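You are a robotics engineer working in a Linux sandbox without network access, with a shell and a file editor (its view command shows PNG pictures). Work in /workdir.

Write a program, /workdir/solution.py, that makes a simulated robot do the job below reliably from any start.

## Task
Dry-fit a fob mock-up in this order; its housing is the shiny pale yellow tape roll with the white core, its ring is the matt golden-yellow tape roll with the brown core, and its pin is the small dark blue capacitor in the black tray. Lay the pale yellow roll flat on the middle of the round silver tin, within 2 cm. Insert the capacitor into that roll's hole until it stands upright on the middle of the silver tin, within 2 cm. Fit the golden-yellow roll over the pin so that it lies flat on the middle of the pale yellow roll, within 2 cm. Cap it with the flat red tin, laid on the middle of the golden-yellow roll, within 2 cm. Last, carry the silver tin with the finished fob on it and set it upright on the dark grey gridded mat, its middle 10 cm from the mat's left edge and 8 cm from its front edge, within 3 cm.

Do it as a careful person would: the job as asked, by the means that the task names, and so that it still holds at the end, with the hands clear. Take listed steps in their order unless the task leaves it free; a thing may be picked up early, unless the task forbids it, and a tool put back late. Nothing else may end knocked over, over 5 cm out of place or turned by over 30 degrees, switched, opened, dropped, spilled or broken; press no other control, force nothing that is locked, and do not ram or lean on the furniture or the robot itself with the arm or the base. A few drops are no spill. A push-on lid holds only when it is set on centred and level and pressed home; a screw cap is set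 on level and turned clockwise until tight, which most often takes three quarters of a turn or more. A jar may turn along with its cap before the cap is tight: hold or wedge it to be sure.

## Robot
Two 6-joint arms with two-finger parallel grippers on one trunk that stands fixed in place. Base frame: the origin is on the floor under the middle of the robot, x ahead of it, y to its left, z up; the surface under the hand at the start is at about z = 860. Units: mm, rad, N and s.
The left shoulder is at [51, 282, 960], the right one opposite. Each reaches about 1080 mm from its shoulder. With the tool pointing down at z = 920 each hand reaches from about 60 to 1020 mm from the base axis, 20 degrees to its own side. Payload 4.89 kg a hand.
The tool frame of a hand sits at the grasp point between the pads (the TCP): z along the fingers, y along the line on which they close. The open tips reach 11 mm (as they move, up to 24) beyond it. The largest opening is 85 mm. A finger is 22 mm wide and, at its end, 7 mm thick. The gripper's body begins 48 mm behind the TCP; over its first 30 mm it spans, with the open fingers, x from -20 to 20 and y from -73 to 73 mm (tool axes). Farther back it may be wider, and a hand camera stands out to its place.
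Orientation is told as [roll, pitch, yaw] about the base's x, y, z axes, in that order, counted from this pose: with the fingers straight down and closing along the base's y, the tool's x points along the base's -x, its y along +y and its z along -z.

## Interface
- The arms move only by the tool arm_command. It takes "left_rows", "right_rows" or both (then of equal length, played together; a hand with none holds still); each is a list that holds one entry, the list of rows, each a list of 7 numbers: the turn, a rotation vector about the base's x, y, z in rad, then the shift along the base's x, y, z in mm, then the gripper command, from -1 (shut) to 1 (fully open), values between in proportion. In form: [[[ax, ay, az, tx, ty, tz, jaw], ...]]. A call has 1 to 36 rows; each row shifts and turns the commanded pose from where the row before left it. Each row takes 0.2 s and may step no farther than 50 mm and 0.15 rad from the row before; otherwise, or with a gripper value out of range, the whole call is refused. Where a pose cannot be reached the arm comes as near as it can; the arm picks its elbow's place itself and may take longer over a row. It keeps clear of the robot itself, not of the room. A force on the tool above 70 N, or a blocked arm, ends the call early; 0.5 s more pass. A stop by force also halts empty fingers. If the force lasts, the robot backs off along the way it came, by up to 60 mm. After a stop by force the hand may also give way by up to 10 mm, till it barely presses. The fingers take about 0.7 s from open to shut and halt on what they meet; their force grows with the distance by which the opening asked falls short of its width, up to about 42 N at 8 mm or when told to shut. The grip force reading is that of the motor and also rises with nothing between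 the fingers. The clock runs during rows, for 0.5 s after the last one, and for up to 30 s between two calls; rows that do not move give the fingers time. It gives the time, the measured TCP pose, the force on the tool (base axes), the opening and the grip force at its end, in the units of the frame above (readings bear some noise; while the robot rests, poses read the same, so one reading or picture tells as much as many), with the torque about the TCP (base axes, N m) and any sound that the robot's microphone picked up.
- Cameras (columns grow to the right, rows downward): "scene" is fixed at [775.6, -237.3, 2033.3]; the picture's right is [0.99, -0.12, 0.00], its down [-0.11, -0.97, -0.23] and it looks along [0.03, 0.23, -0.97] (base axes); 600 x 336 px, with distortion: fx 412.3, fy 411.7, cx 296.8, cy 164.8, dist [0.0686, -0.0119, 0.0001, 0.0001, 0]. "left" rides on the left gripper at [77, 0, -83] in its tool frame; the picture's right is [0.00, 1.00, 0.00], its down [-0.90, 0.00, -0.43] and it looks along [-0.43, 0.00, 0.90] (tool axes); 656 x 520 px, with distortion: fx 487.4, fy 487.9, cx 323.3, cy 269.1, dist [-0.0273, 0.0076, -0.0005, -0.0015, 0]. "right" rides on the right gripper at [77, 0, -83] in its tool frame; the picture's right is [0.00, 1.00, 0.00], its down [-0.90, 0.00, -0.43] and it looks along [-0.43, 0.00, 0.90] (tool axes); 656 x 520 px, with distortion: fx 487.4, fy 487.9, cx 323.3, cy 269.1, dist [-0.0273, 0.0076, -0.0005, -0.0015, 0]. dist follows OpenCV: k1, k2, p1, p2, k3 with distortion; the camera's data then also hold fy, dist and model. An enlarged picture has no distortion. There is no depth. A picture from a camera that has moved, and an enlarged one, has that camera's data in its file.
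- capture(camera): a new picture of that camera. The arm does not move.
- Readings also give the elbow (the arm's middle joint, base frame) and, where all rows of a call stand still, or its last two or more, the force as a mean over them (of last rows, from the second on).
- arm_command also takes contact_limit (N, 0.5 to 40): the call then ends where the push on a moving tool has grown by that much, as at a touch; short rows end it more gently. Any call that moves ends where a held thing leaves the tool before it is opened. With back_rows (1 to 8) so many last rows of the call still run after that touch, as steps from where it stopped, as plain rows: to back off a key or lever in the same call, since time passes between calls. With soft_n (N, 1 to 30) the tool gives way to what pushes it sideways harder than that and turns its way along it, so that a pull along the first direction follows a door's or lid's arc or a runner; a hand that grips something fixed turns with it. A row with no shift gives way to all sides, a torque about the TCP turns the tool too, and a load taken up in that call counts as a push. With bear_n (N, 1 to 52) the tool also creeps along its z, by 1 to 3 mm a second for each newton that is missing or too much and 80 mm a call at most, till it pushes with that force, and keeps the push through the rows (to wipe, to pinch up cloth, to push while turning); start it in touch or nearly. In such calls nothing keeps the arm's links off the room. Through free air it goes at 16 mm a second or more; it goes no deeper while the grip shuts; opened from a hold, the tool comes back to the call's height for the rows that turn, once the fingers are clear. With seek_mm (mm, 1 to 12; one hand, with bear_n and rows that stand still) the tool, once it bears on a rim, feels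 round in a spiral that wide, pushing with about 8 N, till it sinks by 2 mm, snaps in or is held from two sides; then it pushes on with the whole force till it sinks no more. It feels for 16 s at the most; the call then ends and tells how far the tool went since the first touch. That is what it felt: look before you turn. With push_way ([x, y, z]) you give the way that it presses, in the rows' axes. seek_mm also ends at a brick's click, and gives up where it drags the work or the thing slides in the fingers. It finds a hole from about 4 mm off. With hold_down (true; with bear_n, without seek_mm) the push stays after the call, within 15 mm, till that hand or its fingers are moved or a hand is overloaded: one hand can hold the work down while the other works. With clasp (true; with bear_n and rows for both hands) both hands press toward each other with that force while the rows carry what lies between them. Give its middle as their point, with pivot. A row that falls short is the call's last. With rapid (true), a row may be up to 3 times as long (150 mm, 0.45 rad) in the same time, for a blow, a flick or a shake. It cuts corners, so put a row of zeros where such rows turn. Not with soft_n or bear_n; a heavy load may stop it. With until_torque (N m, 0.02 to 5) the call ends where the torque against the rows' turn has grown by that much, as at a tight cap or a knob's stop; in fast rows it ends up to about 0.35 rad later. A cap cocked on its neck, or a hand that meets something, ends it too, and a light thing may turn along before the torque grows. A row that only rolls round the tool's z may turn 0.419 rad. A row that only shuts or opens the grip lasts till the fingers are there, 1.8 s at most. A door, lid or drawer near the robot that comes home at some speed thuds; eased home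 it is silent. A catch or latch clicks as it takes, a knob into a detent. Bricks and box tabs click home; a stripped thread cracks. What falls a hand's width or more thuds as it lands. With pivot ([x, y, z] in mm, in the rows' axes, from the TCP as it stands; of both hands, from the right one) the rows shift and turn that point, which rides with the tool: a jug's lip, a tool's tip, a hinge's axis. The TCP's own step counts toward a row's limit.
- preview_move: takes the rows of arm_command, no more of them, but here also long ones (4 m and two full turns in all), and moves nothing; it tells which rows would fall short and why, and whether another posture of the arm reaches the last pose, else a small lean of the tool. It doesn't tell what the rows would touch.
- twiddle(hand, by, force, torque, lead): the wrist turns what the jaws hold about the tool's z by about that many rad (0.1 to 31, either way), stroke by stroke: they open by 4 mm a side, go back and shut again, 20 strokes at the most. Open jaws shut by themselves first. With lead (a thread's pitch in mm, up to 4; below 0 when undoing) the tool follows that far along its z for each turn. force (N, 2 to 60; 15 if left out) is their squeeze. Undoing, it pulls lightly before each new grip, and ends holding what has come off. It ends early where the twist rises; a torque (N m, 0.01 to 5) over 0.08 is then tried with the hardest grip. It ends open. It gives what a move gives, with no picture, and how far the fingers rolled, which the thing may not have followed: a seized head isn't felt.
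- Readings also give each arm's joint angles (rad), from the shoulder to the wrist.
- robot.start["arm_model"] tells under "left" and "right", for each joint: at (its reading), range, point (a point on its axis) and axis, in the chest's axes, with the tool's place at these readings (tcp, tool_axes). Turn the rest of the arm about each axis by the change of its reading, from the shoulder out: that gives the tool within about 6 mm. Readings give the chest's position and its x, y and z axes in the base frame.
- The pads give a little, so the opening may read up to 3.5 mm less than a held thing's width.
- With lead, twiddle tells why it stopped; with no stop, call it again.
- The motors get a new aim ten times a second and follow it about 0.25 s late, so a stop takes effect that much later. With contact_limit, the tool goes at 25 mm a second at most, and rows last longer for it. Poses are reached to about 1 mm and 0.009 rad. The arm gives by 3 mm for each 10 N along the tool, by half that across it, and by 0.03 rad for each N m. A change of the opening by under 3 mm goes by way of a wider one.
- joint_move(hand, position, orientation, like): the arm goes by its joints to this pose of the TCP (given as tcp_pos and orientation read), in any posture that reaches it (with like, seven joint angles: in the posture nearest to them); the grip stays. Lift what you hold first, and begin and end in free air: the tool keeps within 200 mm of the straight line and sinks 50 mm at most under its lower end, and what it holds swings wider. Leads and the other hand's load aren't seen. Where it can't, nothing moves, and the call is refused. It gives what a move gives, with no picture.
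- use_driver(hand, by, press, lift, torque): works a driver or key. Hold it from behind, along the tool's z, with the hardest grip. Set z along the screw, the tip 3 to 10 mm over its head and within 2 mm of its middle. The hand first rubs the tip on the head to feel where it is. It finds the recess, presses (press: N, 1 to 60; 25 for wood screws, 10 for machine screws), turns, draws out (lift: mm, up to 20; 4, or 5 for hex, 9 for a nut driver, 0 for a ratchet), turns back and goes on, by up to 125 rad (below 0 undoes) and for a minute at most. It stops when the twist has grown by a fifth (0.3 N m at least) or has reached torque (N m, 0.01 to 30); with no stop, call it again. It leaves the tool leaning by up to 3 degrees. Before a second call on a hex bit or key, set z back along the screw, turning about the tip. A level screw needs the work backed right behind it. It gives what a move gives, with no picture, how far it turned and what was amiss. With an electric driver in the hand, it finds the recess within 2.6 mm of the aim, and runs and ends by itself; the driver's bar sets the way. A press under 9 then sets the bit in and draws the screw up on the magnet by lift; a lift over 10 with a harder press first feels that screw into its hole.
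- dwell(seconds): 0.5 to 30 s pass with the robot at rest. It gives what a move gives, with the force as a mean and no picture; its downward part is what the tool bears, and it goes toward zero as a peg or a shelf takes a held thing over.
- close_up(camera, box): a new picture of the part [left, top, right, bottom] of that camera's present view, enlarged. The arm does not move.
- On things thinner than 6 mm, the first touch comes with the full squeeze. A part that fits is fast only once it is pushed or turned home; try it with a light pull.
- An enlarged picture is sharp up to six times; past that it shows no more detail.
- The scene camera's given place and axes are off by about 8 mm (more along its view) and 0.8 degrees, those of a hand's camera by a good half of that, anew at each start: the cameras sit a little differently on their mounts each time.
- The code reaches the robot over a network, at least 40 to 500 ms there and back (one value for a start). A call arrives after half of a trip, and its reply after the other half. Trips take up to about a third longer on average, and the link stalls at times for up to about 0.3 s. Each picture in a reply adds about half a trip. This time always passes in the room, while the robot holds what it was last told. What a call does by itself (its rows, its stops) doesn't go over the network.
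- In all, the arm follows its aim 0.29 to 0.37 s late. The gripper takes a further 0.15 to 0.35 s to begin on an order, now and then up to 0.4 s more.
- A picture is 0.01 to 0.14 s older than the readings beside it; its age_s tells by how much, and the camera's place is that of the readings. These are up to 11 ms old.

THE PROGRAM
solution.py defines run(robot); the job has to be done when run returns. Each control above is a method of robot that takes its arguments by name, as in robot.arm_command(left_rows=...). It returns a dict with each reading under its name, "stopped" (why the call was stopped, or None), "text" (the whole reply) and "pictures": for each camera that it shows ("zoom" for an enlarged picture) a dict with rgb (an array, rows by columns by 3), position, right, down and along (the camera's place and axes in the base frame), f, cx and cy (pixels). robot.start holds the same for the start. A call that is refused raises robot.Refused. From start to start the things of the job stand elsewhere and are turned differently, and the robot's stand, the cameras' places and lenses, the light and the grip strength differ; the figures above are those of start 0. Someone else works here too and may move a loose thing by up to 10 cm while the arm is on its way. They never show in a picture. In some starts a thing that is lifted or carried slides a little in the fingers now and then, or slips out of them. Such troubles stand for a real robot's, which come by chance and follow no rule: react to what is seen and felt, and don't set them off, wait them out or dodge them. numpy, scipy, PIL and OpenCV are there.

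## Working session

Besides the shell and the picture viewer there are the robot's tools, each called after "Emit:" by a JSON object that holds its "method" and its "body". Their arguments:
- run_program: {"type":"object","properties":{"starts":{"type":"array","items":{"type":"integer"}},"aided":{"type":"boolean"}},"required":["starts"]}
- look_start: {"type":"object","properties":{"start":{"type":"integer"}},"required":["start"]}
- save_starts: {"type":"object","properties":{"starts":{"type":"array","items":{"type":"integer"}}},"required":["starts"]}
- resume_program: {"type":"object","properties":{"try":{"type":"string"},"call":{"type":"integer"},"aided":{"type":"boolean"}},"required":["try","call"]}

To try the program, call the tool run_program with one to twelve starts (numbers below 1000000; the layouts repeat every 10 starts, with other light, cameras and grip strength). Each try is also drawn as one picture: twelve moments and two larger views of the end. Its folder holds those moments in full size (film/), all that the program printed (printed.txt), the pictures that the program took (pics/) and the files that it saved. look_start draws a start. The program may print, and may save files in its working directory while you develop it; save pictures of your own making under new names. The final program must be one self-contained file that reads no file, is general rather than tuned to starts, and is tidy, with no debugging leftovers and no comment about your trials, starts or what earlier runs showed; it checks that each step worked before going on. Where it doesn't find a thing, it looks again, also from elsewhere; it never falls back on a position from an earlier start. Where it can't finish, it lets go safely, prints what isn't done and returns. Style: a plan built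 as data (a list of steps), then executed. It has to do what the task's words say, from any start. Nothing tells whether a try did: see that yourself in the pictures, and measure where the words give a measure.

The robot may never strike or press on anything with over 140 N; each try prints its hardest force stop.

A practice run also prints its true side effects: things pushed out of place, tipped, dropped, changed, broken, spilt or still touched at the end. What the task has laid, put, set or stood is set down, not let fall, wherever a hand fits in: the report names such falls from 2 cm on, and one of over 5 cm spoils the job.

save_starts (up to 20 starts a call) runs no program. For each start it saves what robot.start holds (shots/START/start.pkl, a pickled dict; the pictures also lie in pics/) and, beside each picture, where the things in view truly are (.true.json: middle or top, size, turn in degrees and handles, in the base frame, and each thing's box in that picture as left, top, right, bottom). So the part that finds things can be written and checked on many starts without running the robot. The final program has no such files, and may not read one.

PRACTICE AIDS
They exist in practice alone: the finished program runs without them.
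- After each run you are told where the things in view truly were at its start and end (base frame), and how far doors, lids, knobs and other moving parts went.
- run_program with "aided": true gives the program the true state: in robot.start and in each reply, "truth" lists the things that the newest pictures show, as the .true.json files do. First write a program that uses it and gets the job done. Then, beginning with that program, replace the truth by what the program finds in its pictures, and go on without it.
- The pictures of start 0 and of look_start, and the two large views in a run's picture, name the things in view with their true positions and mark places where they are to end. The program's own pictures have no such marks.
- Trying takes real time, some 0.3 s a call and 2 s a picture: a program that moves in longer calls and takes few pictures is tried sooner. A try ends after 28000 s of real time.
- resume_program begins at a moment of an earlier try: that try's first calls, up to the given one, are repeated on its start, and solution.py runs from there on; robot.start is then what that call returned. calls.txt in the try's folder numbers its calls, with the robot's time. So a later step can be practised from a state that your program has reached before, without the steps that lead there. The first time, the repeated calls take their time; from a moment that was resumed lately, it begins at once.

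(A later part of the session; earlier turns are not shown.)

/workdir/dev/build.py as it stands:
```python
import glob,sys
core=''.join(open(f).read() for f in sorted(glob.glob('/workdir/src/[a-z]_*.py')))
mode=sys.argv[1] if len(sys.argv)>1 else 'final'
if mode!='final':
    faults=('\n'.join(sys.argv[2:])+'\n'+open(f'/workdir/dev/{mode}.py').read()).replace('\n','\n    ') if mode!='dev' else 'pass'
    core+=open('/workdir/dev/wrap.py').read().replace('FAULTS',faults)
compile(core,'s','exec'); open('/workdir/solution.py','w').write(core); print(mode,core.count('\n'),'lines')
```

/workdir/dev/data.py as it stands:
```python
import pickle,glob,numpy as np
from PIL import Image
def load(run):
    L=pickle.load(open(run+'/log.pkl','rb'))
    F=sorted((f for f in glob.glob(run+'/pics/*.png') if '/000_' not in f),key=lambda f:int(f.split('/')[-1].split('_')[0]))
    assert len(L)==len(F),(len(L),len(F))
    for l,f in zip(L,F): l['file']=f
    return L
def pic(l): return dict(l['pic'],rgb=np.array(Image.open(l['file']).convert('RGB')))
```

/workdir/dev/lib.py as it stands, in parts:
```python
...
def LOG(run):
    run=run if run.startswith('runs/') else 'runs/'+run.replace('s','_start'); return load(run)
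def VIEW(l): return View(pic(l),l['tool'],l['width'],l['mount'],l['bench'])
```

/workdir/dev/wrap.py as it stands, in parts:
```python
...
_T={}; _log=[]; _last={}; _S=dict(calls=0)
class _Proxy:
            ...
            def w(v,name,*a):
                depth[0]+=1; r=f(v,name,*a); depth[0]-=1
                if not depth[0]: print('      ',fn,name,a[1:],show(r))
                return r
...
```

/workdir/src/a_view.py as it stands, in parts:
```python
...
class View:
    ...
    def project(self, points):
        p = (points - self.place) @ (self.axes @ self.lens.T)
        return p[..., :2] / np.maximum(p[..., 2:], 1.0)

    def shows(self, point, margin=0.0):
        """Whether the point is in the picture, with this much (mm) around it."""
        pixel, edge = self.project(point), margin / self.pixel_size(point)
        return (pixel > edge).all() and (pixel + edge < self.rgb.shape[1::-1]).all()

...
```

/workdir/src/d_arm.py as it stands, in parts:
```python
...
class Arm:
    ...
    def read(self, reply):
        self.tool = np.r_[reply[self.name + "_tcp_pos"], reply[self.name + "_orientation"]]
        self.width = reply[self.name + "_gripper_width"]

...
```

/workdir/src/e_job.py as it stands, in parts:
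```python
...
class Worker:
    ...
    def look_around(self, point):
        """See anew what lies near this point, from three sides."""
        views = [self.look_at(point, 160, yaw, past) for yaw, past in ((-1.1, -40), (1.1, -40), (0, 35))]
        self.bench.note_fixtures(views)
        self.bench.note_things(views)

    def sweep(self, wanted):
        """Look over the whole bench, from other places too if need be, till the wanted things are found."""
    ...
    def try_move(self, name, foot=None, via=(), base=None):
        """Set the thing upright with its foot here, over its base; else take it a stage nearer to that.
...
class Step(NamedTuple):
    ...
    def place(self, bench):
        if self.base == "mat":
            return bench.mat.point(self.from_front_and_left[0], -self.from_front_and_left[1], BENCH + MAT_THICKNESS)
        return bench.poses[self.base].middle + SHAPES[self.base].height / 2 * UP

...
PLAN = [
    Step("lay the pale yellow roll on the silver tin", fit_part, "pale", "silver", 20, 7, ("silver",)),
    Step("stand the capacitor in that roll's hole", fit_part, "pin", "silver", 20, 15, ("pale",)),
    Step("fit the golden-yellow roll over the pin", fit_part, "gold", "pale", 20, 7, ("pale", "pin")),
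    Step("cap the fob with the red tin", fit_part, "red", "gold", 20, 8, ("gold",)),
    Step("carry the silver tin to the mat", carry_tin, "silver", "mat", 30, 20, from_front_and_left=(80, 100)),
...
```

Emit:
{"method": "resume_program", "body": {"try": "runs/029_start65", "call": 176, "aided": true}}

```text
start 65: the program ran to its end; ended at 465 s after 44 calls; force stops 0; side effects: none; picture: runs/034_start65/film.png
truly, at the start (base frame, mm): heat tape roll middle [543.0, -35.0, 870.0], turned -180.0 degrees; alcohol pad tin middle [649.0, 109.0, 871.0], turned -119.0 degrees; capacitor middle [670.0, 330.0, 879.0], turned -90.0 degrees; insulating tape middle [645.0, -364.0, 869.0], turned 56.0 degrees; flux tin middle [650.0, -240.0, 864.0], turned -90.0 degrees; gridded bench mat middle [994.0, -37.0, 861.0], turned -90.0 degrees; flux tin lid middle [650.0, -240.0, 867.0], turned -90.0 degrees; antistatic tray middle [670.0, 330.0, 871.0], turned -90.0 degrees; supply lead plug middle [838.0, 300.0, 863.0], turned -90.0 degrees; reset lever middle [870.0, 28.0, 894.0], turned to -0.0 degrees (shut 0.0, open 22.0); card loader board middle [890.0, -163.0, 882.0], turned -88.0 degrees; four-port controller board middle [876.0, -24.0, 882.0], turned -90.0 degrees
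truly, at the end (base frame, mm): heat tape roll middle [852.0, 162.0, 895.0], turned -150.0 degrees; alcohol pad tin middle [851.0, 163.0, 873.0], turned -89.0 degrees; capacitor middle [851.0, 162.0, 900.0], turned -60.0 degrees; insulating tape middle [851.0, 162.0, 914.0], turned 85.0 degrees; gridded bench mat middle [994.0, -37.0, 861.0], turned -90.0 degrees; antistatic tray middle [670.0, 330.0, 871.0], turned -90.0 degrees; cleaning cloth middle [619.0, 668.0, 861.0], its own corners [[532.0, 743.0, 861.0], [544.0, 586.0, 861.0], [700.0, 595.0, 861.0], [689.0, 752.0, 861.0]], 100% lying open; fine screwdriver middle [771.0, -476.0, 865.0], turned 92.0 degrees; fine screwdriver middle [788.0, -480.0, 865.0], turned 90.0 degrees; antistatic brush middle [790.0, 520.0, 868.0], turned 0.0 degrees
truly, parts that move: reset lever turns from 0 (shut) to 22 (open) degrees: -0 at the start, -0 to -0 on the way, -0 at the end; disc hub turns from 0 (shut) to 360 (open) degrees: -0 at the start, -0 to -0 on the way, -0 at the end; fan rotor turns from 0 (shut) to 360 (open) degrees: 0 at the start, 0 to 0 on the way, 0 at the end; fan push switch slides from 0 (shut) to 3 (open) mm: -0 at the start, -0 to -0 on the way, -0 at the end
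PIN ('pin', [851.0, 162.0, 900.0], 0) ('silver', [851.0, 163.0, 873.0], 0) tilts [0, 0]
All steps are done.
```

Emit:
{"method": "resume_program", "body": {"try": "runs/029_start66", "call": 148, "aided": true}}

```text
start 66: the program ran to its end; ended at 399 s after 64 calls; force stops 0; side effects: none; picture: runs/035_start66/film.png
truly, at the start (base frame, mm): heat tape roll middle [773.0, -190.0, 870.0], turned -74.0 degrees; alcohol pad tin middle [715.0, 77.0, 871.0], turned -136.0 degrees; capacitor middle [720.0, 280.0, 879.0], turned -90.0 degrees; insulating tape middle [584.0, -204.0, 869.0], turned -128.0 degrees; flux tin middle [700.0, -290.0, 864.0], turned -90.0 degrees; gridded bench mat middle [1044.0, -87.0, 861.0], turned -90.0 degrees; antistatic tray middle [720.0, 280.0, 871.0], turned -90.0 degrees; flux tin lid middle [700.0, -290.0, 867.0], turned -90.0 degrees; supply lead plug middle [888.0, 250.0, 863.0], turned -90.0 degrees
truly, at the end (base frame, mm): heat tape roll middle [902.0, 113.0, 895.0], turned -38.0 degrees; alcohol pad tin middle [902.0, 114.0, 873.0], turned -101.0 degrees; capacitor middle [901.0, 114.0, 900.0], turned -55.0 degrees; insulating tape middle [899.0, 116.0, 914.0], turned -94.0 degrees; flux tin middle [749.0, 37.0, 864.0], turned -55.0 degrees; gridded bench mat middle [1044.0, -87.0, 861.0], turned -90.0 degrees; antistatic tray middle [720.0, 280.0, 871.0], turned -90.0 degrees
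truly, parts that move: disc hub turns from 0 (shut) to 360 (open) degrees: -0 at the start, -0 to -0 on the way, -0 at the end; reset lever turns from 0 (shut) to 22 (open) degrees: -0 at the start, -0 to -0 on the way, -0 at the end; lens sled slides from 0 (shut) to 11 (open) mm: 0 at the start, 0 to 0 on the way, 0 at the end; fan push switch slides from 0 (shut) to 3 (open) mm: -0 at the start, -0 to -0 on the way, -0 at the end; fan rotor turns from 0 (shut) to 360 (open) degrees: 0 at the start, 0 to 0 on the way, 0 at the end
PIN ('pin', [901.0, 114.0, 900.0], 0) ('silver', [902.0, 114.0, 873.0], 0) tilts [0, 0]
All steps are done.
```

Emit:
{"method": "resume_program", "body": {"try": "runs/029_start67", "call": 156, "aided": true}}

```text
start 67: the program ran to its end; ended at 424 s after 53 calls; force stops 0; side effects: none; picture: runs/036_start67/film.png
truly, at the start (base frame, mm): heat tape roll middle [661.0, -10.0, 870.0], turned 63.0 degrees; alcohol pad tin middle [774.0, -107.0, 871.0], turned 55.0 degrees; capacitor middle [770.0, 230.0, 879.0], turned -90.0 degrees; insulating tape middle [628.0, -211.0, 869.0], turned -74.0 degrees; flux tin middle [750.0, -340.0, 864.0], turned -90.0 degrees; gridded bench mat middle [1094.0, -137.0, 861.0], turned -90.0 degrees; flux tin lid middle [750.0, -340.0, 867.0], turned -90.0 degrees; antistatic tray middle [770.0, 230.0, 871.0], turned -90.0 degrees
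truly, at the end (base frame, mm): heat tape roll middle [950.0, 61.0, 895.0], turned 77.0 degrees; alcohol pad tin middle [951.0, 62.0, 873.0], turned 68.0 degrees; insulating tape middle [951.0, 59.0, 914.0], turned -61.0 degrees; gridded bench mat middle [1094.0, -137.0, 861.0], turned -90.0 degrees; antistatic tray middle [770.0, 230.0, 871.0], turned -90.0 degrees; flux tin lid middle [950.0, 59.0, 931.0], turned -77.0 degrees; supply lead plug middle [938.0, 200.0, 863.0], turned -90.0 degrees; four-port controller board middle [976.0, -124.0, 882.0], turned -90.0 degrees; printed fan bracket middle [1050.0, -101.0, 890.0], turned -94.0 degrees
truly, parts that move: disc hub turns from 0 (shut) to 360 (open) degrees: -0 at the start, -0 to -0 on the way, -0 at the end; fan rotor turns from 0 (shut) to 360 (open) degrees: 0 at the start, 0 to 0 on the way, 0 at the end; voltage dial turns from 0 (shut) to 240 (open) degrees: 0 at the start, 0 to 0 on the way, 0 at the end; reset lever turns from 0 (shut) to 22 (open) degrees: -0 at the start, -0 to -0 on the way, -0 at the end; fan push switch slides from 0 (shut) to 3 (open) mm: -0 at the start, -0 to -0 on the way, -0 at the end
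CRASH Traceback (most recent call last):
KeyError: 'red'
```

Emit:
{"method": "resume_program", "body": {"try": "runs/029_start68", "call": 153, "aided": true}}

```text
start 68: the program ran to its end; ended at 411 s after 63 calls; force stops 0; side effects: none; picture: runs/037_start68/film.png
truly, at the start (base frame, mm): heat tape roll middle [562.0, -305.0, 870.0], turned -14.0 degrees; alcohol pad tin middle [647.0, -102.0, 871.0], turned 109.0 degrees; capacitor middle [670.0, 230.0, 879.0], turned -90.0 degrees; insulating tape middle [662.0, -441.0, 869.0], turned -103.0 degrees; flux tin middle [650.0, -340.0, 864.0], turned -90.0 degrees; gridded bench mat middle [994.0, -137.0, 861.0], turned -90.0 degrees; flux tin lid middle [650.0, -340.0, 867.0], turned -90.0 degrees; antistatic tray middle [670.0, 230.0, 871.0], turned -90.0 degrees; fine screwdriver middle [771.0, -576.0, 865.0], turned 92.0 degrees; fine screwdriver middle [788.0, -580.0, 865.0], turned 90.0 degrees; supply lead plug middle [838.0, 200.0, 863.0], turned -90.0 degrees; fine screwdriver middle [805.0, -584.0, 865.0], turned 88.0 degrees; reset lever middle [870.0, -72.0, 894.0], turned to -0.0 degrees (shut 0.0, open 22.0); solder reel middle [842.0, -605.0, 873.0], turned -90.0 degrees; green test board middle [885.0, -535.0, 865.0], turned -86.0 degrees; four-port controller board middle [876.0, -124.0, 882.0], turned -90.0 degrees
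truly, at the end (base frame, mm): heat tape roll middle [850.0, 65.0, 895.0], turned -10.0 degrees; alcohol pad tin middle [851.0, 66.0, 873.0], turned 114.0 degrees; capacitor middle [850.0, 63.0, 900.0], turned -85.0 degrees; insulating tape middle [851.0, 65.0, 914.0], turned -98.0 degrees; gridded bench mat middle [994.0, -137.0, 861.0], turned -90.0 degrees; antistatic tray middle [670.0, 230.0, 871.0], turned -90.0 degrees
truly, parts that move: reset lever turns from 0 (shut) to 22 (open) degrees: -0 at the start, -0 to -0 on the way, -0 at the end; disc hub turns from 0 (shut) to 360 (open) degrees: -0 at the start, -0 to -0 on the way, -0 at the end; fan push switch slides from 0 (shut) to 3 (open) mm: -0 at the start, -0 to -0 on the way, -0 at the end; lens sled slides from 0 (shut) to 11 (open) mm: 0 at the start, 0 to 0 on the way, 0 at the end; bench supply power switch turns from -12 (shut) to 12 (open) degrees: -12 at the start, -12 to -12 on the way, -12 at the end; fan rotor turns from 0 (shut) to 360 (open) degrees: 0 at the start, 0 to 0 on the way, 0 at the end
PIN ('pin', [850.0, 63.0, 900.0], 0) ('silver', [851.0, 66.0, 873.0], 0) tilts [0, 0]
All steps are done.
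```

Emit:
{"method": "resume_program", "body": {"try": "runs/029_start69", "call": 148, "aided": true}}

```text
start 69: the program ran to its end; ended at 455 s after 53 calls; force stops 0; side effects: none; picture: runs/038_start69/film.png
truly, at the start (base frame, mm): heat tape roll middle [674.0, -194.0, 870.0], turned -107.0 degrees; alcohol pad tin middle [680.0, 31.0, 871.0], turned -5.0 degrees; capacitor middle [720.0, 230.0, 879.0], turned -90.0 degrees; insulating tape middle [580.0, -408.0, 869.0], turned 89.0 degrees; flux tin middle [700.0, -340.0, 864.0], turned -90.0 degrees; gridded bench mat middle [1044.0, -137.0, 861.0], turned -90.0 degrees; flux tin lid middle [700.0, -340.0, 867.0], turned -90.0 degrees; antistatic tray middle [720.0, 230.0, 871.0], turned -90.0 degrees
truly, at the end (base frame, mm): alcohol pad tin middle [902.0, 63.0, 873.0], turned -5.0 degrees; insulating tape middle [903.0, 64.0, 914.0], turned 89.0 degrees; gridded bench mat middle [1044.0, -137.0, 861.0], turned -90.0 degrees; antistatic tray middle [720.0, 230.0, 871.0], turned -90.0 degrees; flux tin lid middle [903.0, 65.0, 931.0], turned -89.0 degrees; supply lead plug middle [888.0, 200.0, 863.0], turned -90.0 degrees; four-port controller board middle [926.0, -124.0, 882.0], turned -90.0 degrees; printed fan bracket middle [1000.0, -101.0, 890.0], turned -94.0 degrees; fan rotor middle [1014.0, -112.0, 893.0], turned to 0.0 degrees (shut 0.0, open 360.0); white lead plug middle [1024.0, 145.0, 865.0], turned -177.0 degrees; silicone soldering mat middle [964.0, -197.0, 864.0], turned -89.0 degrees; supply lead middle [966.0, 299.0, 863.0]; card loader board middle [940.0, -263.0, 882.0], turned -88.0 degrees; disc hub middle [970.0, -253.0, 919.0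], turned to -0.0 degrees (shut 0.0, open 360.0)
truly, parts that move: disc hub turns from 0 (shut) to 360 (open) degrees: -0 at the start, -0 to -0 on the way, -0 at the end; fan rotor turns from 0 (shut) to 360 (open) degrees: 0 at the start, 0 to 0 on the way, 0 at the end; voltage dial turns from 0 (shut) to 240 (open) degrees: 0 at the start, 0 to 0 on the way, 0 at the end; reset lever turns from 0 (shut) to 22 (open) degrees: -0 at the start, -0 to -0 on the way, -0 at the end; lens sled slides from 0 (shut) to 11 (open) mm: 0 at the start, 0 to 0 on the way, 0 at the end; fan push switch slides from 0 (shut) to 3 (open) mm: -0 at the start, -0 to -0 on the way, -0 at the end; ultrasonic bath power switch turns from -12 (shut) to 12 (open) degrees: -12 at the start, -12 to -12 on the way, -12 at the end
CRASH Traceback (most recent call last):
KeyError: 'red'
```

Emit:
{"method": "resume_program", "body": {"try": "runs/029_start70", "call": 148, "aided": true}}

```text
start 70: the program ran to its end; ended at 385 s after 62 calls; force stops 0; side effects: none; picture: runs/039_start70/film.png
truly, at the start (base frame, mm): heat tape roll middle [757.0, 125.0, 870.0], turned -82.0 degrees; alcohol pad tin middle [713.0, 26.0, 871.0], turned -83.0 degrees; capacitor middle [720.0, 280.0, 879.0], turned -90.0 degrees; insulating tape middle [620.0, -93.0, 869.0], turned 167.0 degrees; flux tin middle [700.0, -290.0, 864.0], turned -90.0 degrees; gridded bench mat middle [1044.0, -87.0, 861.0], turned -90.0 degrees; flux tin lid middle [700.0, -290.0, 867.0], turned -90.0 degrees; antistatic tray middle [720.0, 280.0, 871.0], turned -90.0 degrees
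truly, at the end (base frame, mm): heat tape roll middle [903.0, 115.0, 895.0], turned -82.0 degrees; alcohol pad tin middle [902.0, 114.0, 873.0], turned -83.0 degrees; capacitor middle [902.0, 113.0, 900.0], turned -90.0 degrees; insulating tape middle [903.0, 113.0, 914.0], turned 166.0 degrees; gridded bench mat middle [1044.0, -87.0, 861.0], turned -90.0 degrees; antistatic tray middle [720.0, 280.0, 871.0], turned -90.0 degrees; cleaning cloth middle [669.0, 618.0, 861.0], its own corners [[582.0, 693.0, 861.0], [594.0, 536.0, 861.0], [750.0, 545.0, 861.0], [739.0, 702.0, 861.0]], 100% lying open
truly, parts that move: disc hub turns from 0 (shut) to 360 (open) degrees: -0 at the start, -0 to -0 on the way, -0 at the end; fan rotor turns from 0 (shut) to 360 (open) degrees: 0 at the start, 0 to 0 on the way, 0 at the end; voltage dial turns from 0 (shut) to 240 (open) degrees: 0 at the start, 0 to 0 on the way, 0 at the end; reset lever turns from 0 (shut) to 22 (open) degrees: -0 at the start, -0 to -0 on the way, -0 at the end; lens sled slides from 0 (shut) to 11 (open) mm: 0 at the start, 0 to 0 on the way, 0 at the end; fan push switch slides from 0 (shut) to 3 (open) mm: -0 at the start, -0 to -0 on the way, -0 at the end
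PIN ('pin', [902.0, 113.0, 900.0], 0) ('silver', [902.0, 114.0, 873.0], 0) tilts [0, 0]
All steps are done.
```

```bash
cd /workdir && python3 - <<'E'
exec(open('/workdir/dev/lib.py').read())
for r,c in (('031s62',(949,113,928)),('036s67',(950,59,928)),('038s69',(903,65,928))):
    L=LOG(r); c=np.array(c,float)
    print(r,[(n,VIEW(l).project(c).round().tolist(),bool(VIEW(l).shows(c,29))) for n,l in enumerate(L) if VIEW(l).shows(c)])
E
cat > dev/uncap.py <<'E'
def ex(w):
    w.sweep([])
    w.look_around(PLAN[-1].place(w.bench))
    w.try_move('red')
    print('PIN',*[(k,_T[k]['centre'],_T[k]['tilt']) for k in ('pin','silver')],'tilts',[_T[k]['tilt'] for k in ('pale','gold')])
g['execute']=ex; g['undone']=lambda b: []
E
python3 dev/build.py uncap
```

```text
031s62 [(10, [602.0, 513.0], False), (12, [44.0, 494.0], False), (13, [502.0, 509.0], False), (14, [379.0, 503.0], False)]
036s67 [(10, [532.0, 504.0], False), (14, [307.0, 516.0], False)]
038s69 [(10, [552.0, 460.0], True), (14, [316.0, 459.0], True)]
uncap 1496 lines
```

Emit:
{"method": "resume_program", "body": {"try": "runs/029_start62", "call": 144, "aided": true}}

```text
start 62: the program ran to its end; ended at 352 s after 54 calls; force stops 0; side effects: none; picture: runs/040_start62/film.png
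truly, at the start (base frame, mm): heat tape roll middle [727.0, -10.0, 870.0], turned 179.0 degrees; alcohol pad tin middle [720.0, 83.0, 871.0], turned -140.0 degrees; capacitor middle [770.0, 280.0, 879.0], turned -90.0 degrees; insulating tape middle [707.0, -210.0, 869.0], turned -22.0 degrees; flux tin middle [750.0, -290.0, 864.0], turned -90.0 degrees; gridded bench mat middle [1094.0, -87.0, 861.0], turned -90.0 degrees; antistatic tray middle [770.0, 280.0, 871.0], turned -90.0 degrees; supply lead plug middle [938.0, 250.0, 863.0], turned -90.0 degrees; flux tin lid middle [750.0, -290.0, 867.0], turned -90.0 degrees; antistatic brush middle [890.0, 470.0, 868.0], turned 0.0 degrees; supply lead middle [1016.0, 349.0, 863.0]
truly, at the end (base frame, mm): heat tape roll middle [950.0, 115.0, 895.0], turned 178.0 degrees; alcohol pad tin middle [950.0, 113.0, 873.0], turned -141.0 degrees; capacitor middle [948.0, 114.0, 900.0], turned -91.0 degrees; insulating tape middle [951.0, 113.0, 914.0], turned -22.0 degrees; gridded bench mat middle [1094.0, -87.0, 861.0], turned -90.0 degrees; antistatic tray middle [770.0, 280.0, 871.0], turned -90.0 degrees
truly, parts that move: disc hub turns from 0 (shut) to 360 (open) degrees: -0 at the start, -0 to -0 on the way, -0 at the end; fan rotor turns from 0 (shut) to 360 (open) degrees: 0 at the start, 0 to 0 on the way, 0 at the end; voltage dial turns from 0 (shut) to 240 (open) degrees: 0 at the start, 0 to 0 on the way, 0 at the end; reset lever turns from 0 (shut) to 22 (open) degrees: -0 at the start, -0 to -0 on the way, -0 at the end; fan push switch slides from 0 (shut) to 3 (open) mm: -0 at the start, -0 to -0 on the way, -0 at the end
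PIN ('pin', [948.0, 114.0, 900.0], 0) ('silver', [950.0, 113.0, 873.0], 0) tilts [0, 0]
All steps are done.
```

Emit:
{"method": "resume_program", "body": {"try": "runs/029_start67", "call": 156, "aided": true}}

```text
start 67: the program ran to its end; ended at 420 s after 55 calls; force stops 0; side effects: none; picture: runs/041_start67/film.png
truly, at the start (base frame, mm): heat tape roll middle [661.0, -10.0, 870.0], turned 63.0 degrees; alcohol pad tin middle [774.0, -107.0, 871.0], turned 55.0 degrees; capacitor middle [770.0, 230.0, 879.0], turned -90.0 degrees; insulating tape middle [628.0, -211.0, 869.0], turned -74.0 degrees; flux tin middle [750.0, -340.0, 864.0], turned -90.0 degrees; gridded bench mat middle [1094.0, -137.0, 861.0], turned -90.0 degrees; flux tin lid middle [750.0, -340.0, 867.0], turned -90.0 degrees; antistatic tray middle [770.0, 230.0, 871.0], turned -90.0 degrees
truly, at the end (base frame, mm): heat tape roll middle [950.0, 61.0, 895.0], turned 77.0 degrees; alcohol pad tin middle [951.0, 62.0, 873.0], turned 68.0 degrees; capacitor middle [950.0, 60.0, 900.0], turned -77.0 degrees; insulating tape middle [951.0, 59.0, 914.0], turned -61.0 degrees; flux tin middle [777.0, 3.0, 864.0], turned -77.0 degrees; gridded bench mat middle [1094.0, -137.0, 861.0], turned -90.0 degrees; cleaning cloth middle [718.0, 568.0, 861.0], its own corners [[632.0, 643.0, 861.0], [644.0, 486.0, 861.0], [800.0, 495.0, 861.0], [789.0, 652.0, 861.0]], 100% lying open; antistatic tray middle [770.0, 230.0, 871.0], turned -90.0 degrees
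truly, parts that move: disc hub turns from 0 (shut) to 360 (open) degrees: -0 at the start, -0 to -0 on the way, -0 at the end; fan rotor turns from 0 (shut) to 360 (open) degrees: 0 at the start, 0 to 0 on the way, 0 at the end; voltage dial turns from 0 (shut) to 240 (open) degrees: 0 at the start, 0 to 0 on the way, 0 at the end; fan push switch slides from 0 (shut) to 3 (open) mm: -0 at the start, -0 to -0 on the way, -0 at the end
PIN ('pin', [950.0, 60.0, 900.0], 0) ('silver', [951.0, 62.0, 873.0], 0) tilts [0, 0]
All steps are done.
```

Emit:
{"method": "resume_program", "body": {"try": "runs/029_start69", "call": 148, "aided": true}}

```text
start 69: the program ran to its end; ended at 446 s after 54 calls; force stops 0; side effects: none; picture: runs/042_start69/film.png
truly, at the start (base frame, mm): heat tape roll middle [674.0, -194.0, 870.0], turned -107.0 degrees; alcohol pad tin middle [680.0, 31.0, 871.0], turned -5.0 degrees; capacitor middle [720.0, 230.0, 879.0], turned -90.0 degrees; insulating tape middle [580.0, -408.0, 869.0], turned 89.0 degrees; flux tin middle [700.0, -340.0, 864.0], turned -90.0 degrees; gridded bench mat middle [1044.0, -137.0, 861.0], turned -90.0 degrees; flux tin lid middle [700.0, -340.0, 867.0], turned -90.0 degrees; antistatic tray middle [720.0, 230.0, 871.0], turned -90.0 degrees
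truly, at the end (base frame, mm): heat tape roll middle [901.0, 67.0, 895.0], turned -107.0 degrees; alcohol pad tin middle [902.0, 63.0, 873.0], turned -5.0 degrees; capacitor middle [900.0, 63.0, 900.0], turned -89.0 degrees; insulating tape middle [903.0, 64.0, 914.0], turned 89.0 degrees; flux tin middle [757.0, 31.0, 864.0], turned -89.0 degrees; gridded bench mat middle [1044.0, -137.0, 861.0], turned -90.0 degrees; cleaning cloth middle [668.0, 568.0, 861.0], its own corners [[582.0, 643.0, 861.0], [593.0, 486.0, 861.0], [750.0, 495.0, 861.0], [739.0, 652.0, 861.0]], 100% lying open; antistatic tray middle [720.0, 230.0, 871.0], turned -90.0 degrees
truly, parts that move: disc hub turns from 0 (shut) to 360 (open) degrees: -0 at the start, -0 to -0 on the way, -0 at the end; reset lever turns from 0 (shut) to 22 (open) degrees: -0 at the start, -0 to -0 on the way, -0 at the end; fan rotor turns from 0 (shut) to 360 (open) degrees: 0 at the start, 0 to 0 on the way, 0 at the end; voltage dial turns from 0 (shut) to 240 (open) degrees: 0 at the start, 0 to 0 on the way, 0 at the end; fan push switch slides from 0 (shut) to 3 (open) mm: -0 at the start, -0 to -0 on the way, -0 at the end
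PIN ('pin', [900.0, 63.0, 900.0], 0) ('silver', [902.0, 63.0, 873.0], 0) tilts [0, 0]
All steps are done.
```

```bash
cd /workdir && python3 dev/build.py final && cmp solution.py keep/solution_029.py && cmp solution.py runs/029_start61/solution.py
```

```text
final 1430 lines
```

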